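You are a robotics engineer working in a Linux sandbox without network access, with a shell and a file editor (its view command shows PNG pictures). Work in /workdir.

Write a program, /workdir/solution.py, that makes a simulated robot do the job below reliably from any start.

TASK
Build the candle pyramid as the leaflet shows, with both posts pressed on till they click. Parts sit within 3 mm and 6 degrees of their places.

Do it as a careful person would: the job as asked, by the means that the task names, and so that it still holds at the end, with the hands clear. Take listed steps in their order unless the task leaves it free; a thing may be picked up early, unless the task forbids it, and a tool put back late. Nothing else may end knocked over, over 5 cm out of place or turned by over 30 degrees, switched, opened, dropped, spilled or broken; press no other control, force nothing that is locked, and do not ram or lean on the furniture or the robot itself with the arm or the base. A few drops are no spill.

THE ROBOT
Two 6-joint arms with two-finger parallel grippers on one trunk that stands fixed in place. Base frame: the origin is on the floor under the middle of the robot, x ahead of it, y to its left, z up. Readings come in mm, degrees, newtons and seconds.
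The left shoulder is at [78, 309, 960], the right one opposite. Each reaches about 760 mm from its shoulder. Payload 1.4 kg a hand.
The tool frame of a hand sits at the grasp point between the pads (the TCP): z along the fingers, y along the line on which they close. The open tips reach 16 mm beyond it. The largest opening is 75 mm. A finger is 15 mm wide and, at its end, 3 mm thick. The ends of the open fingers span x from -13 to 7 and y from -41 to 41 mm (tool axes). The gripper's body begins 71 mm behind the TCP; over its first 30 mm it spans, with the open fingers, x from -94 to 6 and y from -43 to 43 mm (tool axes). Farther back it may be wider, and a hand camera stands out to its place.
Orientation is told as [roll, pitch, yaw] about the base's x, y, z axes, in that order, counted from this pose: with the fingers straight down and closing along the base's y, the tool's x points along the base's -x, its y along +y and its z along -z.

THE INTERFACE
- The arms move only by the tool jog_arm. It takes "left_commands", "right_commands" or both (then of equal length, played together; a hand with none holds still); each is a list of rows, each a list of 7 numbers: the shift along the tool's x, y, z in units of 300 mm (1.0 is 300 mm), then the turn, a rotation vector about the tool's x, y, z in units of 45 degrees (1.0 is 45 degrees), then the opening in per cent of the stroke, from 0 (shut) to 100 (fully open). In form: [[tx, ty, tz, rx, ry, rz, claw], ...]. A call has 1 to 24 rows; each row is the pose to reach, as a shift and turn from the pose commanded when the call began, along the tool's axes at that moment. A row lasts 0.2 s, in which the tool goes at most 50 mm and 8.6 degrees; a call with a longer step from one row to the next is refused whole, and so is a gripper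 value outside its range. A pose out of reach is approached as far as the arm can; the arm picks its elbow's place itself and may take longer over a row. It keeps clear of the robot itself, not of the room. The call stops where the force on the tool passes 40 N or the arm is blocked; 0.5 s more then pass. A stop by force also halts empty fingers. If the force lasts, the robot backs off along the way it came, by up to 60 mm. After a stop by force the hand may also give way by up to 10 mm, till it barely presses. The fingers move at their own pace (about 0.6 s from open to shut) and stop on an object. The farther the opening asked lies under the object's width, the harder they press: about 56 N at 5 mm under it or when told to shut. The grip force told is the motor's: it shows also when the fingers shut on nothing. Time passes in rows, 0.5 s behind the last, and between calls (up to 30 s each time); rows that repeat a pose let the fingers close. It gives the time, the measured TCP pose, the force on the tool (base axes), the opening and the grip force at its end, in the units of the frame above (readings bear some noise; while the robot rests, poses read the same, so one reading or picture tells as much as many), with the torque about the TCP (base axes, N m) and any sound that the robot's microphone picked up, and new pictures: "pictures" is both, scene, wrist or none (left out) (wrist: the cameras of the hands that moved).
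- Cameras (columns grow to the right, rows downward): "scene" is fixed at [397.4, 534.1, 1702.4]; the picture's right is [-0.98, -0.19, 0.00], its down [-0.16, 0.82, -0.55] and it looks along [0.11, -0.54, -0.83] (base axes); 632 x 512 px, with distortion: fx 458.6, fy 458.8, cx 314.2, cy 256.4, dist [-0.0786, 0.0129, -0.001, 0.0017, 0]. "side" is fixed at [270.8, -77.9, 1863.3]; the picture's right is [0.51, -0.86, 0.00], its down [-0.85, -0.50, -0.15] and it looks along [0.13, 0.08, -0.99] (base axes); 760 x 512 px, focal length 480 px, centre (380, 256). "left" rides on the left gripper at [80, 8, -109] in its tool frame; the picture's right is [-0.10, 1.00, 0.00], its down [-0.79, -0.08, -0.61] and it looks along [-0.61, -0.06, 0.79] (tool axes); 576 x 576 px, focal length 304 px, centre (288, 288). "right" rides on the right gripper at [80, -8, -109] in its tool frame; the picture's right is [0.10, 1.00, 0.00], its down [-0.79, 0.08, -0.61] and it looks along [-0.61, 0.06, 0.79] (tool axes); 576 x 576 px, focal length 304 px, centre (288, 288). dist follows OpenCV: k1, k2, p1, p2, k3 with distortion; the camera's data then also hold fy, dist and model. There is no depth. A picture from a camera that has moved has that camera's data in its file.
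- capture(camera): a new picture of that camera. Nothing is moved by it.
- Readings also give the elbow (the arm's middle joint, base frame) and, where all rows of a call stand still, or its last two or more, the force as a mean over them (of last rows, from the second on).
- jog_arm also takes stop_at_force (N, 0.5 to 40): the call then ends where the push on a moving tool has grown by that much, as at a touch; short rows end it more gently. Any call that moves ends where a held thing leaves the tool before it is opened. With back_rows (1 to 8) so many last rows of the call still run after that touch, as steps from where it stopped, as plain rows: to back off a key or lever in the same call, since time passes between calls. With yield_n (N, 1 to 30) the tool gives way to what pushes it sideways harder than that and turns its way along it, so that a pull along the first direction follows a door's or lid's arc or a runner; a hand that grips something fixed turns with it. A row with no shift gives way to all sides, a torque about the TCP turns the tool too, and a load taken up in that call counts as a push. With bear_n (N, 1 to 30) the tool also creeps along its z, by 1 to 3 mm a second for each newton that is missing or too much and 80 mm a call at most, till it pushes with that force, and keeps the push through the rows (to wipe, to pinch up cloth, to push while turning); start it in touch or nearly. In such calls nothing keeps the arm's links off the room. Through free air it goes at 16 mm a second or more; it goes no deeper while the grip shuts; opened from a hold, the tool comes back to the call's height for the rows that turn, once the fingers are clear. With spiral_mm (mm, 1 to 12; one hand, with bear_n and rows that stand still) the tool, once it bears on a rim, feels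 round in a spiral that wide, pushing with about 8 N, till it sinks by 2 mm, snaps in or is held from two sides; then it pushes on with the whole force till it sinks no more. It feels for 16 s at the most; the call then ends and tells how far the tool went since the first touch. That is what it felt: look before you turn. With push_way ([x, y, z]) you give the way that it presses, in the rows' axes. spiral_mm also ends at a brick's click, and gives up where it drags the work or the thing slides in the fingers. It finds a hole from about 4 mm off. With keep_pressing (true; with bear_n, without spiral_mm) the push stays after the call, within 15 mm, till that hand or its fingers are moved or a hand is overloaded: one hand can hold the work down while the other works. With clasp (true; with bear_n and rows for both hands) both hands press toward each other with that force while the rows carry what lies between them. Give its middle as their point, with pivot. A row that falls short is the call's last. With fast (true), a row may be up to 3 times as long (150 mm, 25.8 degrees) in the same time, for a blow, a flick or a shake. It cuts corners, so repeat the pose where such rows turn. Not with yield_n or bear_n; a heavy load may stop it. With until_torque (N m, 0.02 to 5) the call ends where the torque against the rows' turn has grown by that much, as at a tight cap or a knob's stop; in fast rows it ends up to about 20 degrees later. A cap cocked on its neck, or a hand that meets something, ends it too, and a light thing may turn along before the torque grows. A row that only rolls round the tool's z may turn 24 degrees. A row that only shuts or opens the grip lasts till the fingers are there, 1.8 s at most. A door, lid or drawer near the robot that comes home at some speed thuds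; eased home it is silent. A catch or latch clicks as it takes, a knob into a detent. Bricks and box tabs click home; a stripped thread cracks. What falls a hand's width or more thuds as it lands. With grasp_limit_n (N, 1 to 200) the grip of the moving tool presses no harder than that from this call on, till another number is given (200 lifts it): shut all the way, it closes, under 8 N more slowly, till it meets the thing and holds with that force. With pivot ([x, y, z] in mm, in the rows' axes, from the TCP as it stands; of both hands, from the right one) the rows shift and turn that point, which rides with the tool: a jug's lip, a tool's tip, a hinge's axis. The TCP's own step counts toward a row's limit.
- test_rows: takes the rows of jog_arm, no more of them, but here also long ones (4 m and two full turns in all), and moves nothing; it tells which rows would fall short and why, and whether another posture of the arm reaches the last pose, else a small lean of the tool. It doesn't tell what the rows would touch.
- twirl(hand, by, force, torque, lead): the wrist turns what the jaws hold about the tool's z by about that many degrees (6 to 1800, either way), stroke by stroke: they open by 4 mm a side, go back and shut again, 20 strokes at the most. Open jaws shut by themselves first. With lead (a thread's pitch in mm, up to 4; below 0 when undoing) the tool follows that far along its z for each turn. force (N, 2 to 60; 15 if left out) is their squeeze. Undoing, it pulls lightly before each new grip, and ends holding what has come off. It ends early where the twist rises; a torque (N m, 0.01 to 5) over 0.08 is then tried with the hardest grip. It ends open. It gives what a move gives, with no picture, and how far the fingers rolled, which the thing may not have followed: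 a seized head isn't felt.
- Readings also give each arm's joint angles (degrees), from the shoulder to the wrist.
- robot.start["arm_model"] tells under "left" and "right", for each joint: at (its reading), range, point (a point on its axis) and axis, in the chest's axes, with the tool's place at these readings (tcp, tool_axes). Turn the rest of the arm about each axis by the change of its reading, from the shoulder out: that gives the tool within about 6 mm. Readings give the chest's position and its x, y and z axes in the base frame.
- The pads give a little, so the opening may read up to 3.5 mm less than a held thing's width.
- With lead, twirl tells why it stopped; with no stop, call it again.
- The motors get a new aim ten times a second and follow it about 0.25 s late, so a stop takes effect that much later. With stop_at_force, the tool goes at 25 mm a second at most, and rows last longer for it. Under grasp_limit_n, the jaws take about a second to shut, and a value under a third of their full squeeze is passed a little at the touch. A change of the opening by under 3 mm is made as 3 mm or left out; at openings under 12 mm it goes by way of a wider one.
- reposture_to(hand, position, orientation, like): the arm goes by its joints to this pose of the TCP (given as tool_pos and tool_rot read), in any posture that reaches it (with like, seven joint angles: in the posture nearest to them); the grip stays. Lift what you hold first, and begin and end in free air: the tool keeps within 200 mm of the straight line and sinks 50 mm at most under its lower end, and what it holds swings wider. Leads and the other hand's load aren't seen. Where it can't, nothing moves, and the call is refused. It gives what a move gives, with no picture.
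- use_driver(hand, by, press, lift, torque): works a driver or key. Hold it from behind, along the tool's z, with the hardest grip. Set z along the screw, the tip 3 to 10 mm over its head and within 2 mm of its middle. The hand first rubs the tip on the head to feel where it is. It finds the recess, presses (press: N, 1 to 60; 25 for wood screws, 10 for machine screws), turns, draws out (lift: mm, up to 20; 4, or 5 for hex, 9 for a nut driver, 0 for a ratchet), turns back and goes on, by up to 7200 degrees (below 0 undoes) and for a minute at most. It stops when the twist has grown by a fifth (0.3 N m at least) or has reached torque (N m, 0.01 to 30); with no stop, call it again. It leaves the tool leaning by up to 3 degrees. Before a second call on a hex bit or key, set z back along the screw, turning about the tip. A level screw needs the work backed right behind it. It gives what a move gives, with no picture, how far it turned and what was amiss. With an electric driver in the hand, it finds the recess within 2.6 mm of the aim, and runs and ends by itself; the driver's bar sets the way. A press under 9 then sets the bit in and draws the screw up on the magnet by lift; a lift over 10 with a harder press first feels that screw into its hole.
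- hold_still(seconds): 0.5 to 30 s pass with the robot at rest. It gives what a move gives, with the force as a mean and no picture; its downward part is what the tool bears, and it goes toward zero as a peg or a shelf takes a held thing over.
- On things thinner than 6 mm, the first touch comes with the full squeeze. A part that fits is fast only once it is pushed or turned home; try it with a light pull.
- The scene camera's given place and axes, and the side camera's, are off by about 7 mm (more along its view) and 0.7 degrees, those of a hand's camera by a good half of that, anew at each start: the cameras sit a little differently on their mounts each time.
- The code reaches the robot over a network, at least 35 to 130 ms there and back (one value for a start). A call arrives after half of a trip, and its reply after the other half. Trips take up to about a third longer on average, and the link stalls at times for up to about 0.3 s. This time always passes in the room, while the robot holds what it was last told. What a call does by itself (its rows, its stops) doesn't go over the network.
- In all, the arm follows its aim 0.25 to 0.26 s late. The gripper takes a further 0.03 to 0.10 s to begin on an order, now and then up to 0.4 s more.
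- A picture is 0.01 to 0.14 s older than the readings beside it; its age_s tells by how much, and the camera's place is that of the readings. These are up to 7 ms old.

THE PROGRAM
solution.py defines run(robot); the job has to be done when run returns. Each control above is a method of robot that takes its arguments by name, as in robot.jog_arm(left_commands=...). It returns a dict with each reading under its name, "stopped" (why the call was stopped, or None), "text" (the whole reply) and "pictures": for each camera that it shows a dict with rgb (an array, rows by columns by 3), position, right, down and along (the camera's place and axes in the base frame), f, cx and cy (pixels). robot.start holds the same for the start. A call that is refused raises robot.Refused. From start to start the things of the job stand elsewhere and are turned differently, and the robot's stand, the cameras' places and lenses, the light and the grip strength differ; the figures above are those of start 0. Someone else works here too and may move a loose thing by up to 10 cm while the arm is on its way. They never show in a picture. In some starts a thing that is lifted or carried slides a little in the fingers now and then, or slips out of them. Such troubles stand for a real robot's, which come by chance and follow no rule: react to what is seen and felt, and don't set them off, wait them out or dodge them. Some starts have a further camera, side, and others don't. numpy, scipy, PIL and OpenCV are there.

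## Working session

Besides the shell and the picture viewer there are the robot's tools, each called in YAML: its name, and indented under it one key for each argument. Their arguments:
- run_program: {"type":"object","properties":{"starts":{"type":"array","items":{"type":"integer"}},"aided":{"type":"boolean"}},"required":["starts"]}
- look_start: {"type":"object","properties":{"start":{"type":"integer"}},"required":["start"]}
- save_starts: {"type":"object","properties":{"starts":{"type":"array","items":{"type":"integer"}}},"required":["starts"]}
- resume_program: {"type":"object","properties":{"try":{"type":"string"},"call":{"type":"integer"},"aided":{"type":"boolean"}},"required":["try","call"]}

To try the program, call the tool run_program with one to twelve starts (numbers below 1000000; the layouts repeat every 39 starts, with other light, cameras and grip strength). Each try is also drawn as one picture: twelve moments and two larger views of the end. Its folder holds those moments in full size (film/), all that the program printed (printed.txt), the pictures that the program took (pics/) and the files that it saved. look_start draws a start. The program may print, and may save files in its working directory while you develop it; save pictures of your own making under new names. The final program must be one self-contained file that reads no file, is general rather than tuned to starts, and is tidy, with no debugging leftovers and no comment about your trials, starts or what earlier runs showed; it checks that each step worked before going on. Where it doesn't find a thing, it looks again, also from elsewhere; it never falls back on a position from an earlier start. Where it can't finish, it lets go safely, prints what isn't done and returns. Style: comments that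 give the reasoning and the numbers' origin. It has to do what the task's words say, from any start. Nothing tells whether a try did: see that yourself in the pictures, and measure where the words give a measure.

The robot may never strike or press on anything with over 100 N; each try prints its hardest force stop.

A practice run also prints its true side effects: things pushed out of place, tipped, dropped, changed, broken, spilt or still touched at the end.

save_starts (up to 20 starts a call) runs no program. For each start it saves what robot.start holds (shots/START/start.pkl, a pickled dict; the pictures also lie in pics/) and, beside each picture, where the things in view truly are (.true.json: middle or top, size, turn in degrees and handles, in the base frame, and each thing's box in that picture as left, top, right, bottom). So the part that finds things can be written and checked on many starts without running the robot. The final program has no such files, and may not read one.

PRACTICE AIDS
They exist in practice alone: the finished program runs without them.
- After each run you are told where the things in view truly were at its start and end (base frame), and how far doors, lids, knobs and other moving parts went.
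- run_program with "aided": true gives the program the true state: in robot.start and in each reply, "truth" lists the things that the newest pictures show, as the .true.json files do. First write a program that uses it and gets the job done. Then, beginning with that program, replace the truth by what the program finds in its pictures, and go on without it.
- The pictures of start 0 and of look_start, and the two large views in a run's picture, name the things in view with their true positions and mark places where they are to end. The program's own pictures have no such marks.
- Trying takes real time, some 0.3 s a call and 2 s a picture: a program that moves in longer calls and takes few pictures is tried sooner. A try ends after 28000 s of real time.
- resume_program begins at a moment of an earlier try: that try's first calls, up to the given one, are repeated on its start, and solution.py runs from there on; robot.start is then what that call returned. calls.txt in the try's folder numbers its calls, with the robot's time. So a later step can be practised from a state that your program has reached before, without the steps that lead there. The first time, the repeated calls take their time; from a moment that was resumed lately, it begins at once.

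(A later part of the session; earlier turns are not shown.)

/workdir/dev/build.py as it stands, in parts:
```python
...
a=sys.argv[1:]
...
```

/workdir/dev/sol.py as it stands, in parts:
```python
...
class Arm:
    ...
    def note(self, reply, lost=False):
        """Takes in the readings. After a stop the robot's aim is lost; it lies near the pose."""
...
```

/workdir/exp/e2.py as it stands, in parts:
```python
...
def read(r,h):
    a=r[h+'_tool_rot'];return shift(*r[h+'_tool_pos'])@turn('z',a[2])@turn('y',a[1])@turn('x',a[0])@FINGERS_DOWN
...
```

```bash
cd /workdir && ls -la . src exp dev runs
```

```text
.:
total 60
drwxr-xr-x 10 agent agent  4096 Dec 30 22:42 .
drwxr-xr-x 22 root  root   4096 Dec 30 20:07 ..
drwxr-xr-x  2 agent agent  4096 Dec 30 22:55 dev
drwxr-xr-x  2 agent agent  4096 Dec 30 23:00 exp
drwxr-xr-x  2 agent agent  4096 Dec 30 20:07 pics
drwxr-xr-x 27 agent agent  4096 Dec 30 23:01 runs
drwxr-xr-x 42 agent agent  4096 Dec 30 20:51 shots
-rw-r--r--  1 agent agent 15974 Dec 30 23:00 solution.py
drwxr-xr-x  2 agent agent  4096 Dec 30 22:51 src
drwxr-xr-x  3 agent agent  4096 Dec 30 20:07 start0
drwxr-xr-x  2 agent agent  4096 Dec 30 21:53 v

dev:
total 62364
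drwxr-xr-x  2 agent agent     4096 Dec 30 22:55 .
drwxr-xr-x 10 agent agent     4096 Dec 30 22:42 ..
-rw-r--r--  1 agent agent     1191 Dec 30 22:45 a1.py
-rw-r--r--  1 agent agent      435 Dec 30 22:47 a2.py
-rw-r--r--  1 agent agent      886 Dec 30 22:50 a3.py
-rw-r--r--  1 agent agent      583 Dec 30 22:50 a4.py
-rw-r--r--  1 agent agent     1010 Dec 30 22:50 a5.py
-rw-r--r--  1 agent agent      285 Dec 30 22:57 a6.py
-rw-r--r--  1 agent agent 31854406 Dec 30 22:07 base13.pkl
-rw-r--r--  1 agent agent 31854534 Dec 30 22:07 base13b.pkl
-rw-r--r--  1 agent agent      476 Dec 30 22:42 build.py
-rw-r--r--  1 agent agent    36757 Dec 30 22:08 cal6.pkl
-rw-r--r--  1 agent agent      485 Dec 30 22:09 cal6x.pkl
-rw-r--r--  1 agent agent     6233 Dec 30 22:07 fitdev.py
-rw-r--r--  1 agent agent      651 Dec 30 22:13 lay.py
-rw-r--r--  1 agent agent     2025 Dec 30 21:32 lib0.py
-rw-r--r--  1 agent agent     4113 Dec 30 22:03 lib1.py
-rw-r--r--  1 agent agent     1302 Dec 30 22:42 rec.py
-rw-r--r--  1 agent agent    13062 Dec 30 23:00 sol.py
-rw-r--r--  1 agent agent     2134 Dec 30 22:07 t1.py
-rw-r--r--  1 agent agent     1248 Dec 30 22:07 t2.py
-rw-r--r--  1 agent agent     2082 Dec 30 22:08 t3.py
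-rw-r--r--  1 agent agent     1175 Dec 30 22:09 t4.py
-rw-r--r--  1 agent agent     1224 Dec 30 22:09 t5.py
-rw-r--r--  1 agent agent     2658 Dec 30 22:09 t6.py
-rw-r--r--  1 agent agent     1205 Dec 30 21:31 util.py

exp:
total 24
drwxr-xr-x  2 agent agent 4096 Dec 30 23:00 .
drwxr-xr-x 10 agent agent 4096 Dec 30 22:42 ..
-rw-r--r--  1 agent agent 2667 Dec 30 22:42 e1.py
-rw-r--r--  1 agent agent 2371 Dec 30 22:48 e2.py
-rw-r--r--  1 agent agent  868 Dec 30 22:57 e3.py
-rw-r--r--  1 agent agent 1609 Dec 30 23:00 e4.py

runs:
total 108
drwxr-xr-x 27 agent agent 4096 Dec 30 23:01 .
drwxr-xr-x 10 agent agent 4096 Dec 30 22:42 ..
drwxr-xr-x  3 agent agent 4096 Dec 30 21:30 003_start5
drwxr-xr-x  4 agent agent 4096 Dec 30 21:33 004_start5
drwxr-xr-x  4 agent agent 4096 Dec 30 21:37 005_start0
drwxr-xr-x  4 agent agent 4096 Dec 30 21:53 006_start13
drwxr-xr-x  4 agent agent 4096 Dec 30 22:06 007_start6
drwxr-xr-x  4 agent agent 4096 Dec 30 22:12 008_start0
drwxr-xr-x  4 agent agent 4096 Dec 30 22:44 009_start0
drwxr-xr-x  4 agent agent 4096 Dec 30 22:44 009_start6
drwxr-xr-x  4 agent agent 4096 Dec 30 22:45 009_start9
drwxr-xr-x  4 agent agent 4096 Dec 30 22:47 010_start0
drwxr-xr-x  4 agent agent 4096 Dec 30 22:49 011_start1
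drwxr-xr-x  4 agent agent 4096 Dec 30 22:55 012_start2
drwxr-xr-x  4 agent agent 4096 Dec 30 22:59 013_start2
drwxr-xr-x  4 agent agent 4096 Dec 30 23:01 014_start39
drwxr-xr-x  4 agent agent 4096 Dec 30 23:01 014_start40
drwxr-xr-x  4 agent agent 4096 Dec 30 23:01 014_start41
drwxr-xr-x  4 agent agent 4096 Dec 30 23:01 014_start49
drwxr-xr-x  4 agent agent 4096 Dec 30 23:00 014_start52
drwxr-xr-x  4 agent agent 4096 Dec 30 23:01 014_start55
drwxr-xr-x  4 agent agent 4096 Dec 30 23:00 014_start57
drwxr-xr-x  4 agent agent 4096 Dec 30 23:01 014_start61
drwxr-xr-x  4 agent agent 4096 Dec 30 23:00 014_start64
drwxr-xr-x  4 agent agent 4096 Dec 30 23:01 014_start75
drwxr-xr-x  4 agent agent 4096 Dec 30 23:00 014_start76
drwxr-xr-x  4 agent agent 4096 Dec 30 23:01 014_start77

src:
total 24
drwxr-xr-x  2 agent agent  4096 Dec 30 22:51 .
drwxr-xr-x 10 agent agent  4096 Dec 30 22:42 ..
-rw-r--r--  1 agent agent  2230 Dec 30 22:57 10_poses.py
-rw-r--r--  1 agent agent 10832 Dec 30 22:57 20_arm.py
```

```bash
cd /workdir && cat src/10_poses.py src/20_arm.py
```

```text
import cv2
import numpy as np
from scipy.optimize import least_squares, nnls
from scipy.spatial.transform import Rotation

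# --------------------------------------------------------------------------------------------
# Poses are 4 x 4 matrices in mm; angles are in degrees. Most helpers also take stacks of them.
# --------------------------------------------------------------------------------------------

norm, inv = np.linalg.norm, np.linalg.inv


def shift(x=0.0, y=0.0, z=0.0):
    place = np.stack(np.broadcast_arrays(x, y, z), -1)
    pose = np.tile(np.eye(4), place.shape[:-1] + (1, 1))
    pose[..., :3, 3] = place
    return pose


def turn(axis, degrees):
    i, j = {"x": (1, 2), "y": (2, 0), "z": (0, 1)}[axis]
    angle = np.radians(degrees)
    pose = np.tile(np.eye(4), np.shape(angle) + (1, 1))
    pose[..., i, i] = pose[..., j, j] = np.cos(angle)
    pose[..., j, i], pose[..., i, j] = np.sin(angle), -np.sin(angle)
    return pose


def carry(pose, points):
    """Points given in the frame of a pose, in the frame that the pose is given in."""
    return np.asarray(points) @ np.swapaxes(pose[..., :3, :3], -1, -2) + (
        pose[..., None, :3, 3] if pose.ndim > 2 else pose[:3, 3])


def nudged(pose, step, centre):
    """The pose after a shift (step[:3]) and a turn (rotation vector step[3:]) about a centre."""
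    move = shift(*(centre + step[:3]))
    move[:3, :3] = Rotation.from_rotvec(step[3:], degrees=True).as_matrix()
    return move @ shift(*-centre) @ pose


def gap(start, end, centre):
    """The step that nudged() needs to get from one pose to another."""
    move = end @ inv(start)
    return np.r_[carry(move, centre) - centre,
                 Rotation.from_matrix(move[:3, :3]).as_rotvec(degrees=True)]


def bearing(vector):
    return np.degrees(np.arctan2(vector[..., 1], vector[..., 0]))


def lean(pose):
    """Angle between a pose's z axis and the vertical."""
    return np.degrees(np.arccos(np.clip(pose[..., 2, 2], -1, 1)))


FINGERS_DOWN = turn("y", 180)


def hand_pose(place, yaw, tilt):
    """A tool pose whose fingers close level and point ahead of straight down by tilt."""
    return shift(*place) @ turn("z", yaw) @ turn("y", -np.asarray(tilt)) @ FINGERS_DOWN


# --------------------------------------------------------------------------------------------
# The arms
# --------------------------------------------------------------------------------------------

# Link lengths and joint ranges are those of robot.start["arm_model"]; the ranges are cut by the
# few degrees that an aim has to lie ahead of a joint, and so that the elbow never locks straight.
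WRIST_TO_TOOL = turn("y", 90) @ shift(44, 0, 166.3)
UPPER_ARM, FOREARM = 264.0, np.hypot(245, 60)
LOWEST = np.array([-140, -80, 30, -84, 7, -113])
HIGHEST = np.array([165, 110, 168, 84, 173, 113])
# Per joint, in degrees: how far the aim must lead before friction lets the link go, and how far
# the motor, whose angle is what is read, runs ahead of the link in the gears' play.
FRICTION = np.array([0.55, 1.1, 1.2, 1.1, 0.85, 0.75])
PLAY = np.array([0.25, 0.08, 0.04, 0.06, 0.06, 0.08])
STROKE = 75.0


class Hitch(Exception):
    """A step did not work as planned; the caller may look again and try anew."""


def links(sign, q):
    """Poses of the elbow, the wrist and the tool; sign is 1 for the left arm, -1 for the right."""
    q = np.moveaxis(np.asarray(q, float), -1, 0)
    elbow = (shift(60, 300 * sign, 960) @ turn("z", -sign * q[0]) @ shift(20) @ turn("y", q[1])
             @ shift(z=UPPER_ARM) @ turn("y", q[2] - 90))
    wrist = elbow @ shift(245, 0, 60) @ turn("y", q[3])
    tool = wrist @ shift(74) @ turn("z", sign * (q[4] - 90)) @ turn("x", -sign * q[5])
    return elbow, wrist, tool @ WRIST_TO_TOOL


def angles(sign, tool):
    """The inverse of links(). A pose that is too far away yields a straight elbow."""
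    flange = tool @ inv(WRIST_TO_TOOL)
    centre = flange[..., :3, 3] - [60, 300 * sign, 960]
    swing = bearing(centre)
    flange = turn("z", -swing) @ flange
    pitch = np.arctan2(-flange[..., 2, 0], flange[..., 0, 0])
    sweep = np.degrees(np.arcsin(np.clip(flange[..., 1, 0], -1, 1)))
    rest = turn("z", -sweep) @ turn("y", -np.degrees(pitch)) @ flange
    roll = np.degrees(np.arctan2(rest[..., 2, 1], rest[..., 1, 1]))
    out = np.hypot(centre[..., 0], centre[..., 1]) - 20 - 74 * np.cos(pitch)
    up = centre[..., 2] + 74 * np.sin(pitch)
    bend = np.arccos(np.clip(
        (out ** 2 + up ** 2 - UPPER_ARM ** 2 - FOREARM ** 2) / (2 * UPPER_ARM * FOREARM), -1, 1))
    shoulder = np.degrees(np.arctan2(out, up) - np.arctan2(FOREARM * np.sin(bend),
                                                           UPPER_ARM + FOREARM * np.cos(bend)))
    elbow = np.degrees(bend + np.arctan2(60, 245))
    return np.stack([-sign * swing, shoulder, elbow, np.degrees(pitch) - shoulder - elbow + 90,
                     90 + sign * sweep, -sign * roll], -1)


def joint_errors(flaws, q):
    """How far the links truly stand from their readings: six zero errors, and a sag of the three
    lifting joints that grows with the reach of the weight they carry."""
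    upper, fore, hand = np.moveaxis(np.radians(np.cumsum(q[..., 1:4], -1) - [0, 90, 90]), -1, 0)
    hand = np.cos(hand) * (74 + 70 * np.sin(np.radians(q[..., 4])))
    fore = 1.25 * (245 * np.cos(fore) + 60 * np.sin(fore)) + hand
    upper = 1.6 * UPPER_ARM * np.sin(upper) + fore
    errors = flaws[:6] + np.zeros_like(q)
    errors[..., 1:4] += flaws[6:9] * np.stack([upper / 800, fore / 400, hand / 150], -1)
    return errors


class Arm:
    """One arm. Poses are true ones, as far as the calibration knows; q holds the links' angles as
    the robot counts them, and aim the angles that the motors were last told."""

    def __init__(self, robot, side):
        self.robot, self.side = robot, side
        self.sign = 1 if side == "left" else -1
        self.flaws = np.zeros(9)
        self.way = np.ones(6)
        self.claw, self.load = 100.0, None
        self.note(robot.start, lost=True)
        self.mount = inv(links(self.sign, self.aim)[2]) @ camera_pose(robot.start["pictures"][side])

    def note(self, reply, lost=False):
        """Takes in the readings. After a stop the robot's aim is lost; it lies near the pose."""
        roll, pitch, yaw = reply[self.side + "_tool_rot"]
        motors = angles(self.sign, shift(*reply[self.side + "_tool_pos"]) @ turn("z", yaw)
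                        @ turn("y", pitch) @ turn("x", roll) @ FINGERS_DOWN)
        if lost:
            self.aim = motors
        self.q = motors - PLAY * np.tanh((self.aim - motors) / 0.4)
        self.tool = self.links(self.q)[2]
        self.width = reply[self.side + "_width"]
        self.force = np.array(reply.get(self.side + "_mean force", reply[self.side + "_force"]))
        self.text = reply["text"]

    def links(self, q):
        return links(self.sign, q + joint_errors(self.flaws, q))

    def angles(self, tool):
        """Angles that put the tool at a pose, and whether the joints allow them."""
        true = angles(self.sign, tool)
        q = true - joint_errors(self.flaws, true - joint_errors(self.flaws, true))
        return q, ((q > LOWEST) & (q < HIGHEST)).all(-1) & (true[..., 2] > 20)

    def send(self, aims, **options):
        """Plays joint aims as rows, each counted from the aim at the start of its call."""
        for first in range(0, len(aims), 24):
            batch = np.array(aims[first:first + 24])
            steps = inv(links(self.sign, self.aim)[2]) @ links(self.sign, batch)[2]
            turns = Rotation.from_matrix(steps[:, :3, :3]).as_rotvec(degrees=True)
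            rows = np.c_[steps[:, :3, 3] / 300, turns / 45, np.full(len(batch), self.claw)]
            reply = self.robot.jog_arm(**{self.side + "_commands": rows.tolist()}, **options)
            self.aim = batch[-1]
            trouble = reply["stopped"] or ("out of reach" in reply["text"] and "out of reach")
            self.note(reply, lost=bool(trouble))
            if trouble:
                raise Hitch(f"the {self.side} arm stopped: {trouble}")

    def rows_between(self, start, end, pace):
        """Even steps of at most pace mm; a degree counts as 5.5 mm, as in a row's limits."""
        count = 1
        while True:
            path = np.linspace(start, end, count + 1)
            tools = links(self.sign, path)[2]
            steps = inv(tools[:-1]) @ tools[1:]
            longest = max(norm(steps[:, :3, 3], axis=1).max(), 5.5 * np.degrees(
                Rotation.from_matrix(steps[:, :3, :3]).magnitude()).max())
            if longest <= pace:
                return list(path[1:])
            count = max(count + 1, int(count * longest / pace))

    def follow(self, path, pace=40, rest=0):
        """Moves the links through a list of angles, good to a few mm. Each joint's aim runs ahead
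        by most of its friction; a slow move first waits for the joints that have to turn back."""
        aims, last, lead = [self.aim], self.q, self.aim - self.q
        for q in path:
            way = np.sign(q - last) * (abs(q - last) > 0.1)
            needed = 0.8 * way * FRICTION
            lead, before = np.where(way * (needed - lead) > 0, needed, lead), lead
            if pace < 20 and len(aims) == 1 and abs(lead - before).max() > 0.6:
                aims += self.rows_between(self.aim, last + lead, 40)
                aims.append(aims[-1])
            aims += self.rows_between(aims[-1], q + lead, pace)
            last = q
        self.send(aims[1:] + aims[-1:] * rest)

    def line(self, goal, start=None):
        """Angles along the straight way to a pose, about 15 mm apart, and if all are in reach."""
        start = self.tool if start is None else start
        step = gap(start, goal, start[:3, 3])
        count = 1 + int(max(norm(step[:3]) / 15, norm(step[3:]) / 6))
        q, allowed = self.angles(np.array([nudged(start, step * part, start[:3, 3])
                                           for part in np.arange(1, count + 1) / count]))
        return q, allowed.all()

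    def slide(self, goal, pace=8):
        path, allowed = self.line(goal)
        if not allowed:
            raise Hitch(f"the {self.side} arm cannot reach along a line")
        self.follow(path, pace)

    def rates(self, q, point):
        """Shift of a point (tool frame) and turn of the tool per degree of each joint."""
        tools = self.links(q + np.eye(7, 6, -1) / 100)[2]
        return np.transpose([gap(tools[0], t, carry(tools[0], point)) * 100 for t in tools[1:]])

    def arrive(self, goal, point=(0, 0, 0), path=(), pace=40):
        """Ends a path at a pose with every joint pulled taut in one direction.

        A joint that turns back has to cross its friction band, whose width is known only to some
        mm at the tool, while one that goes on follows within half a mm. The directions are those of
        a motion that leaves the point (tool frame) in place; so some mix of joints going on can
        move the point any way, at the price of a slight turn of the tool."""
        q, allowed = self.angles(goal)
        if not allowed:
            raise Hitch(f"the {self.side} arm cannot reach its goal")
        moves = self.rates(q, point)[:3]
        wishes = np.array([(a, 1, -1.5, 2, b, c) for a in (-0.6, 0.6) for b in (-1.5, 1.5)
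                           for c in (-1, 1)])
        idle = wishes - wishes @ np.linalg.pinv(moves) @ moves
        idle = idle[np.argmax((idle / wishes).min(1))]
        self.way = np.sign(idle)
        idle = self.way * np.maximum(abs(idle) * 0.6, 0.5 * FRICTION)
        self.follow([*path[:-1], q - 2.2 * idle], pace, rest=2)
        self.follow([q - 0.8 * idle], rest=2)

    def settle(self, goal, point=(0, 0, 0), within=1.0, tries=6):
        """After arrive(): brings a point (tool frame) to its place at a goal pose by advancing
        joints. Returns whether it got within so many mm, sideways."""
        weights = np.array([1, 1, 0.7, 0.5, 0.5, 0.5])
        for left in range(tries, -1, -1):
            error = gap(self.tool, goal, carry(self.tool, point))
            if norm(error[:2]) < within and abs(error[2]) < 1.5 * within:
                return True
            if left:
                rates = weights[:, None] * self.rates(self.q, point) * self.way
                advance = nnls(np.r_[rates, 0.3 * np.eye(6)], np.r_[weights * error, np.zeros(6)])[0]
                self.send(self.rows_between(self.aim, self.aim + self.way * advance, 5))
        return False

    def set_width(self, width):
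        self.claw = float(np.clip(width / STROKE * 100, 0, 100))
        self.send([self.aim])

    def squeeze(self, newtons):
        self.claw = 0.0
        self.send([self.aim] * 2, grasp_limit_n=newtons)


def camera_pose(picture):
    """The camera's pose: x to the picture's right, y down it, z along the view."""
    pose = shift(*picture["position"])
    pose[:3, :3] = Rotation.from_matrix(
        np.transpose([picture["right"], picture["down"], picture["along"]])).as_matrix()
    return pose
```

```bash
cd /workdir && cat exp/e4.py dev/build.py dev/rec.py dev/util.py dev/lay.py
```

```text
def run(robot):
    arms=[Arm(robot,s) for s in('left','right')]
    B=[t for t in robot.start['truth'] if t['name']=='pyramid base']
    def shot(a,tag):
        r=robot.capture(camera=a.side);a.note(r);EXTRA.append((tag,a.side,a.q.copy(),a.aim.copy(),a.width,len(robot.log)-1,arms[a.sign>0].q.copy()))
        B.extend(t for t in r.get('truth',[]) if t['name']=='pyramid base')
    for a in arms:
        a.claw=0.;s=a.sign
        for x,y,yaw,tilt in[(250,400,0,0),(370,400,0,10),(460,380,0,25),(450,190,-15,25),(360,170,-15,10),(260,180,-15,0)]:
            a.follow([a.angles(hand_pose((x,y*s,985),yaw*s,tilt))[0]],rest=3);shot(a,'survey')
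        a.follow([a.angles(hand_pose((270,330*s,1000),0,0))[0]])
    c=np.array(B[0]['centre'])
    for a in arms:
        a.claw=100.;s=a.sign
        yaw,tilt,far=[g.ravel() for g in np.meshgrid(np.arange(-110,41,10)*s,np.arange(0,51,10),(310,360,420))]
        eye=a.mount@turn('x',27)
        T=hand_pose((0,0,0),yaw,tilt);cam=T@eye
        T[:,:3,3]=c-cam[:,:3,2]*far[:,None]-cam[:,:3,3]
        q,ok=a.angles(T);ok&=(T[:,2,3]>965)&(T[:,0,3]>230)&(T[:,0,3]<500)&(T[:,1,3]*s>-60)
        q=q[ok];ch=[q[np.argmin(abs(tilt[ok]-25)+far[ok]/10+abs(q[:,5]))]]
        for k in range(4): ch.append(q[np.argmax(np.min([norm((q-p)*[2,2,2,1,1,.6],axis=1) for p in ch],0))])
        while ch:
            p=ch.pop(int(np.argmin([abs(p-a.q).max() for p in ch])))
            T=a.links(np.linspace(a.q,p,8))[2];T[:,2,3]=np.maximum(T[:,2,3],965)
            a.follow(a.angles(T[1:])[0],rest=3);shot(a,'cal')
        a.follow([a.angles(hand_pose((270,330*s,1020),0,0))[0]])
"""build.py [exp/file.py | final]: concatenates src/*.py (+ experiment + recorder) into solution.py"""
import sys,glob,os
os.chdir('/workdir')
src=''.join(open(f).read() for f in sorted(glob.glob('src/*.py')))
open('dev/sol.py','w').write(src)
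a=sys.argv[1:]
if a==['lib']: sys.exit()
if a!=['final']:
    src+=''.join('\n'+open(f).read() for f in a)+open('dev/rec.py').read()
else: src=src.rstrip()+'\n'
open('solution.py','w').write(src)
print(len(src.split('\n')),'lines')


# ---- dev harness: record every call and reply ----
import pickle as _pickle, traceback as _tb, time as _time
class _Rec:
    def __init__(s, robot):
        s._r = robot; s.start = robot.start; s.Refused = robot.Refused; s.log = [('start', {}, s._pack(robot.start))]
    def _pack(s, r):
        r = dict(r)
        if r.get('pictures'):
            r['pictures'] = {k: dict(v, rgb=cv2.imencode('.png', v['rgb'])[1]) for k, v in r['pictures'].items() if k in ('left', 'right')}
        return r
    def __getattr__(s, name):
        f = getattr(s._r, name)
        def call(**kw):
            try: r = f(**kw)
            except s.Refused as e:
                s.log.append((name, kw, dict(refused=str(e)))); raise
            s.log.append((name, kw, s._pack(r))); return r
        return call
_run = run
EXTRA = []
def run(robot):
    np.set_printoptions(precision=1, suppress=True, linewidth=200)
    r = _Rec(robot); t = _time.time(); c = _time.process_time()
    try: _run(r)
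    except Exception: print(_tb.format_exc()[-1500:])
    finally:
        _pickle.dump(r.log, open('log.pkl', 'wb')); _pickle.dump(EXTRA, open('extra.pkl', 'wb'))
        print('calls', len(r.log), 'pics', sum(n == 'capture' for n, _, _ in r.log), 'real %.0f cpu %.0f' % (_time.time() - t, _time.process_time() - c))
import numpy as np, cv2, pickle, json, glob
from scipy.spatial.transform import Rotation as Rot
def load(s): return pickle.load(open(f'/workdir/shots/{s}/start.pkl','rb'))
def truth(s):
    T={}
    for f in glob.glob(f'/workdir/shots/{s}/pics/*.true.json'):
        for t in json.load(open(f))['things']: T[(t['name'],tuple(t['centre']))]=t
    return [T[k] for k in sorted(T)]
def ray(p,uv):
    K=np.array([[p['f'],0,p['cx']],[0,p.get('fy',p['f']),p['cy']],[0,0,1.]])
    n=cv2.undistortPoints(np.array(uv,float).reshape(-1,1,2),K,np.array(p.get('dist',np.zeros(5)),float)).reshape(2)
    d=n[0]*np.array(p['right'])+n[1]*np.array(p['down'])+np.array(p['along'])
    return np.array(p['position'],float),d/np.linalg.norm(d)
def tri(rays):
    A=np.zeros((3,3));b=np.zeros(3)
    for o,d in rays:
        M=np.eye(3)-np.outer(d,d);A+=M;b+=M@o
    return np.linalg.solve(A,b)
def sheet(ims,cols,path,size=None):
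    if size: ims=[cv2.resize(i,size,interpolation=cv2.INTER_AREA if size[0]<i.shape[1] else cv2.INTER_CUBIC) for i in ims]
    ims=list(ims)
    while len(ims)%cols: ims.append(np.zeros_like(ims[0]))
    cv2.imwrite(path,np.vstack([np.hstack(ims[i:i+cols]) for i in range(0,len(ims),cols)]))
from util import *
import sys
for s in range(39):
    T=truth(s)
    print('---',s)
    d={}
    for t in T: d.setdefault(t['name'],[]).append(t)
    if s==0: print(T[0]); print(d.keys())
    o=[]
    for n,k in (('pyramid base','B'),('turntable','T'),('cross bar','X'),('spindle','S'),('fan wheel','F'),('pyramid candle','c'),('brass candle cup','u'),('carol singer','s')):
        o.append(k+':'+' '.join(f"({t['centre'][0]:.0f},{t['centre'][1]:.0f}"+(f",y{t.get('yaw',t.get('turn',0)):.0f}" if k in 'BX' else '')+(f",t{t['tilt']:.0f}" if t.get('tilt',0)>3 else '')+")" for t in (d.get(n,[])[:1] if k=='c' else d.get(n,[]))))
    print(' '.join(o))
```

```bash
cd /workdir && python - <<'E'
s=open('exp/e4.py').read()
s=s.replace("r=robot.capture(camera=a.side);a.note(r);","r=robot.capture(camera=a.side);")
open('exp/e4.py','w').write(s)
E
python dev/build.py exp/e4.py; cat dev/fitdev.py dev/t3.py dev/a5.py; rm dev/base13*.pkl
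```

```text
335 lines
"""Dev tool: fit lathe models (with free dimensions) and camera poses to picture edges."""
from util import *
from lib1 import *
from scipy.optimize import least_squares
class Cam:
    def __init__(s,p,hand=None,width=75):
        s.rgb=p['rgb'];s.t=np.array(p['position'],float)
        U,_,V=np.linalg.svd(np.array([p['right'],p['down'],p['along']]).T);s.R=U@V
        s.f=p['f'];s.c=np.array([p['cx'],p['cy']])-.5;s.R0,s.t0=s.R.copy(),s.t.copy()
        s.img=cv2.GaussianBlur(np.sqrt(s.rgb.astype(np.float32)+4),(0,0),.6)
        s.mask=np.zeros(s.rgb.shape[:2],np.uint8)
        if hand:
            d=(cv2.GaussianBlur(s.rgb,(0,0),1).max(2)<62).astype(np.uint8);d[:235]=0
            d=cv2.morphologyEx(d,cv2.MORPH_OPEN,np.ones((3,3)));d[420:,50:530]=1
            n,l=cv2.connectedComponents(d);s.mask=cv2.dilate((l==l[500,288]).astype(np.uint8),np.ones((9,9)))
    def proj(s,P,d=None):
        R,t=(s.R,s.t) if d is None else (ex(d[3:]/200)@s.R,s.t+d[:3])
        Q=(P-t)@R;return Q[...,:2]/np.maximum(Q[...,2:],1)*s.f+s.c
    def move(s,d): s.R,s.t=ex(d[3:]/200)@s.R,s.t+d[:3]
    def ray(s,uv):
        d=s.R@np.r_[(np.array(uv)-s.c)/s.f,1];return s.t,d/np.linalg.norm(d)
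    def onz(s,uv,z): o,d=s.ray(uv);return o+d*(z-o[2])/d[2]
def hidden(P,C,bodies,eps=.35):
    out=np.zeros(len(P),bool)
    for prof,rims,p,R in bodies:
        A=(P-p)@R;D=(C-p)@R-A;D=D/np.linalg.norm(D,axis=1)[:,None];D[:,2]+=1e-9
        for (r0,z0),(r1,z1) in zip(prof,prof[1:]):
            if z1-z0<1e-3: continue
            k=(r1-r0)/(z1-z0);sa,sb=(z0+.1-A[:,2])/D[:,2],(z1-.1-A[:,2])/D[:,2]
            lo,hi=np.maximum(np.minimum(sa,sb),.3),np.minimum(np.maximum(sa,sb),400)
            m=r0-eps+k*(A[:,2]-z0);n=k*D[:,2]
            a=D[:,0]**2+D[:,1]**2-n*n;b=A[:,0]*D[:,0]+A[:,1]*D[:,1]-m*n;c=A[:,0]**2+A[:,1]**2-m*m
            sm=np.clip(-b/(a+1e-12),lo,np.maximum(lo,hi));f=lambda s:a*s*s+2*b*s+c
            out|=(hi>lo)&(np.minimum(f(sm),np.minimum(f(lo),f(hi)))<0)
    return out
def samples(cam,bodies,gap=3):
    """rows: body, vertex a, vertex b, frac, azimuth, kind"""
    S=[]
    for bi,(prof,rims,p,R) in enumerate(bodies):
        C=(cam.t-p)@R;V=np.array(list(prof)+list(rims),float);sc=cam.f/np.linalg.norm(C-[0,0,V[:,1].mean()])
        for i,(r,z) in enumerate(V):
            n=int(np.clip(2*np.pi*r*sc/gap,8,200));ph=np.arange(n)*2*np.pi/n
            if i<len(prof):
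                pr=V[i-1] if i else [0,z];nx=V[i+1] if i+1<len(prof) else [0,z]
                rad=C[0]*np.cos(ph)+C[1]*np.sin(ph)-r
                u=np.array([r-pr[0],z-pr[1]]);v=np.array([nx[0]-r,nx[1]-z])
                fa=rad*u[1]-(C[2]-z)*u[0]>0;fb=rad*v[1]-(C[2]-z)*v[0]>0
                ang=np.degrees(np.arctan2(u[0]*v[1]-u[1]*v[0],u@v))
                ph=ph[((fa^fb)&(ang>0))|(fa&fb&(abs(ang)>25))]
            S+=[(bi,i,i,0,a,0) for a in ph]
        for i in range(len(prof)-1):
            (r0,z0),(r1,z1)=prof[i],prof[i+1]
            if z1-z0<1e-3: continue
            k=(r1-r0)/(z1-z0);c=(r0+k*(C[2]-z0))/np.hypot(C[0],C[1])
            if abs(c)>=1: continue
            n=int((z1-z0)*sc/gap+.5)
            for sg in(1,-1): S+=[(bi,i,i+1,(j+.5)/n,np.arctan2(C[1],C[0])+sg*np.arccos(c),1) for j in range(n)]
    S=np.array(S);P=points(S,bodies);S2=S.copy();S2[:,4]+=.01*(S[:,5]==0);S2[:,3]+=.01*(S[:,5]==1)
    uv=cam.proj(P);T=cam.proj(points(S2,bodies))-uv;N=T[:,::-1]*[1,-1]/(np.linalg.norm(T,axis=1)[:,None]+1e-12)
    ok=(uv>4).all(1)&(uv<571).all(1)&((P-cam.t)@cam.R[:,2]>10)
    ok[ok]&=cam.mask[uv[ok,1].astype(int),uv[ok,0].astype(int)]==0
    ok[ok]&=~hidden(P[ok],cam.t,bodies)
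    return S[ok],uv[ok],N[ok]
def points(S,bodies):
    P=np.zeros((len(S),3))
    for bi,(prof,rims,p,R) in enumerate(bodies):
        m=S[:,0]==bi;s=S[m];V=np.array(list(prof)+list(rims),float)
        rz=V[s[:,1].astype(int)]*(1-s[:,3:4])+V[s[:,2].astype(int)]*s[:,3:4]
        P[m]=np.c_[rz[:,0]*np.cos(s[:,4]),rz[:,0]*np.sin(s[:,4]),rz[:,1]]@R.T+p
    return P
def search(cam,uv,N,sig):
    k=int(np.ceil(2.5*sig+1.5))*2;d=np.arange(-k,k+1)*.5;T=N[:,::-1]*[1,-1]
    I=0
    for o in(-1,0,1):
        X=(uv[:,None]+N[:,None]*d[None,:,None]+o*T[:,None]).astype(np.float32)
        I=I+cv2.remap(cam.img,X[...,0],X[...,1],cv2.INTER_CUBIC,borderMode=cv2.BORDER_REPLICATE)/3
    G=np.linalg.norm(I[:,2:]-I[:,:-2],axis=2);d=d[1:-1]
    a,b,c=G[:,:-2],G[:,1:-1],G[:,2:];pk=(b>=a)&(b>c)
    off=d[1:-1]+.25*(a-c)/np.minimum(a-2*b+c,-1e-6)*pk
    sc=pk*b*np.exp(-off**2/(2*sig**2));j=sc.argmax(1);i=np.arange(len(j))
    g=b[i,j]*(sc[i,j]>0);return off[i,j],g**2/(g**2+.6**2)
def fit(cams,build,x,free,sigs,camfree=True,camprior=None,hold=.05):
    """build(x,k)-> bodies seen by camera k. free: names in x"""
    x=dict(x)
    for sig in sigs:
        rows=[];rhs=[];nf=len(free);n=nf+6*len(cams)*camfree;stat=[]
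        for k,c in enumerate(cams):
            B=build(x,k);S,uv,N=samples(c,B);off,w=search(c,uv,N,sig);P=points(S,B)
            J=np.zeros((len(S),n))
            for i,f in enumerate(free):
                y=dict(x);y[f]+=.01;J[:,i]=((c.proj(points(S,build(y,k)))-uv)*N).sum(1)/.01
            if camfree:
                for i in range(6): J[:,nf+6*k+i]=((c.proj(P,np.eye(6)[i]*.01)-uv)*N).sum(1)/.01
            rows.append((J,off,w));stat.append(round(float(np.median(abs(off[w>.5]))),2))
        J,off,w=[np.concatenate(a) for a in zip(*rows)];d=np.zeros(n)
        for it in range(6):
            ww=w/(1+((off-J@d)/max(.35,sig*.3))**2)
            H=J.T@(J*ww[:,None])+np.eye(n)*hold;d=np.linalg.solve(H,J.T@(ww*off))
        for i,f in enumerate(free): x[f]+=d[i]
        if camfree:
            for k,c in enumerate(cams): c.move(d[nf+6*k:nf+6*k+6])
    return x,stat
def draw(cam,B,size=500,pad=12,box=None):
    S,uv,N=samples(cam,B,gap=2)
    lo,hi=(uv.min(0)-pad,uv.max(0)+pad) if box is None else box;w=(hi-lo).max();lo=(lo+hi)/2-w/2;k=size/w
    im=cv2.warpAffine(cam.rgb[...,::-1],np.array([[k,0,-k*lo[0]],[0,k,-k*lo[1]]]),(size,size),flags=cv2.INTER_CUBIC)
    for p in (uv-lo)*k: cv2.circle(im,(int(p[0]*8),int(p[1]*8)),6,(255,255,0),-1,cv2.LINE_AA,3)
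    return np.ascontiguousarray(im[::-1,::-1])
def logcam(r): return Cam(r['pictures'][r['hand']],r['hand'])
def flip(uv): return 575-np.array(uv,float)
from fitdev import *
np.set_printoptions(precision=2)
def base(pb,Rb,full=True):
    B=[([(108,6),(108,18.7),(105,22)],[],pb,Rb)]
    for s,t in((1,1),(1,-1),(-1,1),(-1,-1)): B.append(([(15.55,22),(15.55,30)],[],pb+Rb@[s*70,t*55,0],Rb))
    for s in(1,-1): B.append(([(4,22),(4,34.5),(2.5,36)],[],pb+Rb@[0,s*70,0],Rb))
    B.append(([(15.7,22),(15.7,27.5),(2.9,27.5),(2.9,40.4),(1.3,42)],[],pb,Rb))
    return B
def score(c,B):
    S,uv,N=samples(c,B);off,w=search(c,uv,N,1.);return (w*(abs(off)<.7)).mean()
def locate(c,B):
    S,uv,N=samples(c,B);g=c.img
    gx,gy=cv2.Sobel(g,-1,1,0)/8,cv2.Sobel(g,-1,0,1)/8
    A=cv2.GaussianBlur(np.dstack([(gx*gx).sum(2),(gx*gy).sum(2),(gy*gy).sum(2)]),(0,0),1.5)*(1-c.mask[...,None])
    m=S[:,0]>0;uv,N=uv[m][::2],N[m][::2];best=[]
    sh=np.array([(a,b) for a in range(-45,46,3) for b in range(-45,46,3)])
    cen=uv.mean(0)
    for ang in (-5,-2.5,0,2.5,5):
      for sc in (.94,1,1.06):
        U=(uv-cen)@Rz(ang)[:2,:2].T*sc+cen
        X=np.clip((U[None]+sh[:,None]).round().astype(int),0,575);a=A[X[...,1],X[...,0]]
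        e=a[...,0]*N[:,0]**2+2*a[...,1]*N[:,0]*N[:,1]+a[...,2]*N[:,1]**2
        e=np.maximum(2*e-a[...,0]-a[...,2],0);e=(e/(e+.1)).mean(1);j=e.argmax();best.append((e[j],ang,sc,j))
    e,ang,sc,j=max(best);P=points(S,B)[m][::2];U=(uv-cen)@Rz(ang)[:2,:2].T*sc+cen+sh[j]
    c.move(least_squares(lambda d:np.r_[(c.proj(P,d)-U).ravel()/10,d*.1],np.zeros(6)).x)
    fit([c],lambda x,k:B,{},[],[5,4,3,2,1.5,1,1,1])
    return score(c,B)
if __name__=='__main__':
  L=pickle.load(open('../runs/007_start6/log.pkl','rb'))
  B=base(np.array([460,-40,740.]),np.eye(3));out=[]
  for i in list(range(13,57))+list(range(59,71)):
    r=L[i];h=r['hand'];c=logcam(r);s=locate(c,B)
    Rt=rpy(*r[h+'_tool_rot']);pt=np.array(r[h+'_tool_pos']);dR=c.R@c.R0.T
    ptrue=c.t+dR@(pt-c.t0);q=joints(r,h);qt=ik(h,ptrue,dR@Rt)
    print(i,r['tag'],h[0],f'{s:.2f}','dTCP',ptrue-pt,'dR',np.degrees(rv(dR)),'q',q,'dq',None if qt is None else qt-q)
    out.append((i,h,q,r['qc'],c.R,c.t,c.R0,c.t0,pt,Rt,s))
  pickle.dump(out,open('cal6.pkl','wb'))
from fitdev import *
np.set_printoptions(precision=2)
D=pickle.load(open('cal6.pkl','rb'))
from t5 import lever
def model(h,d,x,w):
    i,_,q,qc,R,t,R0,t0,pt,Rt,s=d
    q=ik(h,pt,Rt)
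    p,Rm=fk(h,q+x[:6]+lever(h,q)*x[12:18]-x[18:24]*np.tanh((qc-q)/w))
    mt,mR=Rt.T@(t0-pt)+x[6:9],ex(np.radians(x[9:12]))@Rt.T@R0
    return p+Rm@mt,Rm@mR
for h in('right','left'):
  d=[a for a in D if a[1]==h and a[3] is not None]
  for w,sb in((.2,1e-3),(.1,.3),(.2,.3),(.4,.3),(.8,.5)):
    def res(x,pr=True):
        o=[]
        for a in d:
            t,R=model(h,a,x,w);v=rv(a[4]@R.T);o.append(np.r_[a[5]-t+np.cross(v,a[8]-t),np.degrees(v)*4]*(.35 if pr and 24<a[0]<57 else 1))
        return np.r_[np.ravel(o)/.4,x/([4]*6+[3]*3+[.3]*3+[1]*6+[sb]*6)] if pr else np.array(o)/[1,1,1,4,4,4]
    r=least_squares(res,np.zeros(24));e=res(r.x,0);m=np.array([24<a[0]<57 for a in d])
    print(h,w,sb,'off',r.x[:6],'mount',r.x[6:12],'sag',r.x[12:18],'play',r.x[18:]);print('  rms',e[~m].std(0),e[m].std(0) if m.any() else '')
```

run_program:
  starts: [39]
  aided: true

```text
start 39: the program ran to its end; ended at 66 s after 48 calls; force stops 0; side effects: none; picture: runs/015_start39/film.png
truly, at the start (base frame, mm): pyramid base middle [576.0, -29.0, 761.0], turned -90.0 degrees; brass candle cup middle [415.0, 330.0, 762.0], turned 87.0 degrees; pyramid candle middle [495.0, 315.0, 786.0], turned -90.0 degrees; brass candle cup middle [425.0, 255.0, 762.0], turned -90.0 degrees; pyramid candle middle [495.0, 255.0, 786.0], turned -90.0 degrees; brass candle cup middle [411.0, 6.0, 753.0], turned 128.0 degrees; pyramid candle middle [495.0, 195.0, 786.0], turned -90.0 degrees; brass candle cup middle [433.0, 91.0, 756.0], turned 3.0 degrees; pyramid candle middle [495.0, 135.0, 786.0], turned -90.0 degrees; turntable middle [452.0, -247.0, 769.0], turned -90.0 degrees; carol singer middle [558.0, -393.0, 775.0], turned 170.0 degrees; carol singer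 middle [392.0, -391.0, 775.0], turned -7.0 degrees; carol singer middle [448.0, -474.0, 749.0], turned 0.0 degrees; cross bar middle [565.0, -249.0, 758.0], turned -98.0 degrees; spindle middle [650.0, -386.0, 839.0], turned -90.0 degrees; fan wheel middle [620.0, 225.0, 768.0], turned -90.0 degrees
truly, at the end (base frame, mm): pyramid base middle [576.0, -29.0, 761.0], turned -90.0 degrees; brass candle cup middle [415.0, 330.0, 762.0], turned 87.0 degrees; pyramid candle middle [495.0, 315.0, 786.0], turned -90.0 degrees; brass candle cup middle [425.0, 255.0, 762.0], turned -90.0 degrees; pyramid candle middle [495.0, 255.0, 786.0], turned -90.0 degrees; brass candle cup middle [411.0, 6.0, 753.0], turned 128.0 degrees; pyramid candle middle [495.0, 195.0, 786.0], turned -90.0 degrees; brass candle cup middle [433.0, 91.0, 756.0], turned 3.0 degrees; pyramid candle middle [495.0, 135.0, 786.0], turned -90.0 degrees; turntable middle [452.0, -247.0, 769.0], turned -90.0 degrees; carol singer middle [558.0, -393.0, 775.0], turned 170.0 degrees; carol singer middle [392.0, -391.0, 775.0], turned -7.0 degrees; carol singer middle [448.0, -474.0, 749.0], turned 0.0 degrees; cross bar middle [565.0, -249.0, 758.0], turned -98.0 degrees; spindle middle [650.0, -386.0, 839.0], turned -90.0 degrees; fan wheel middle [620.0, 225.0, 768.0], turned -90.0 degrees
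calls 49 pics 22 real 65 cpu 1
```

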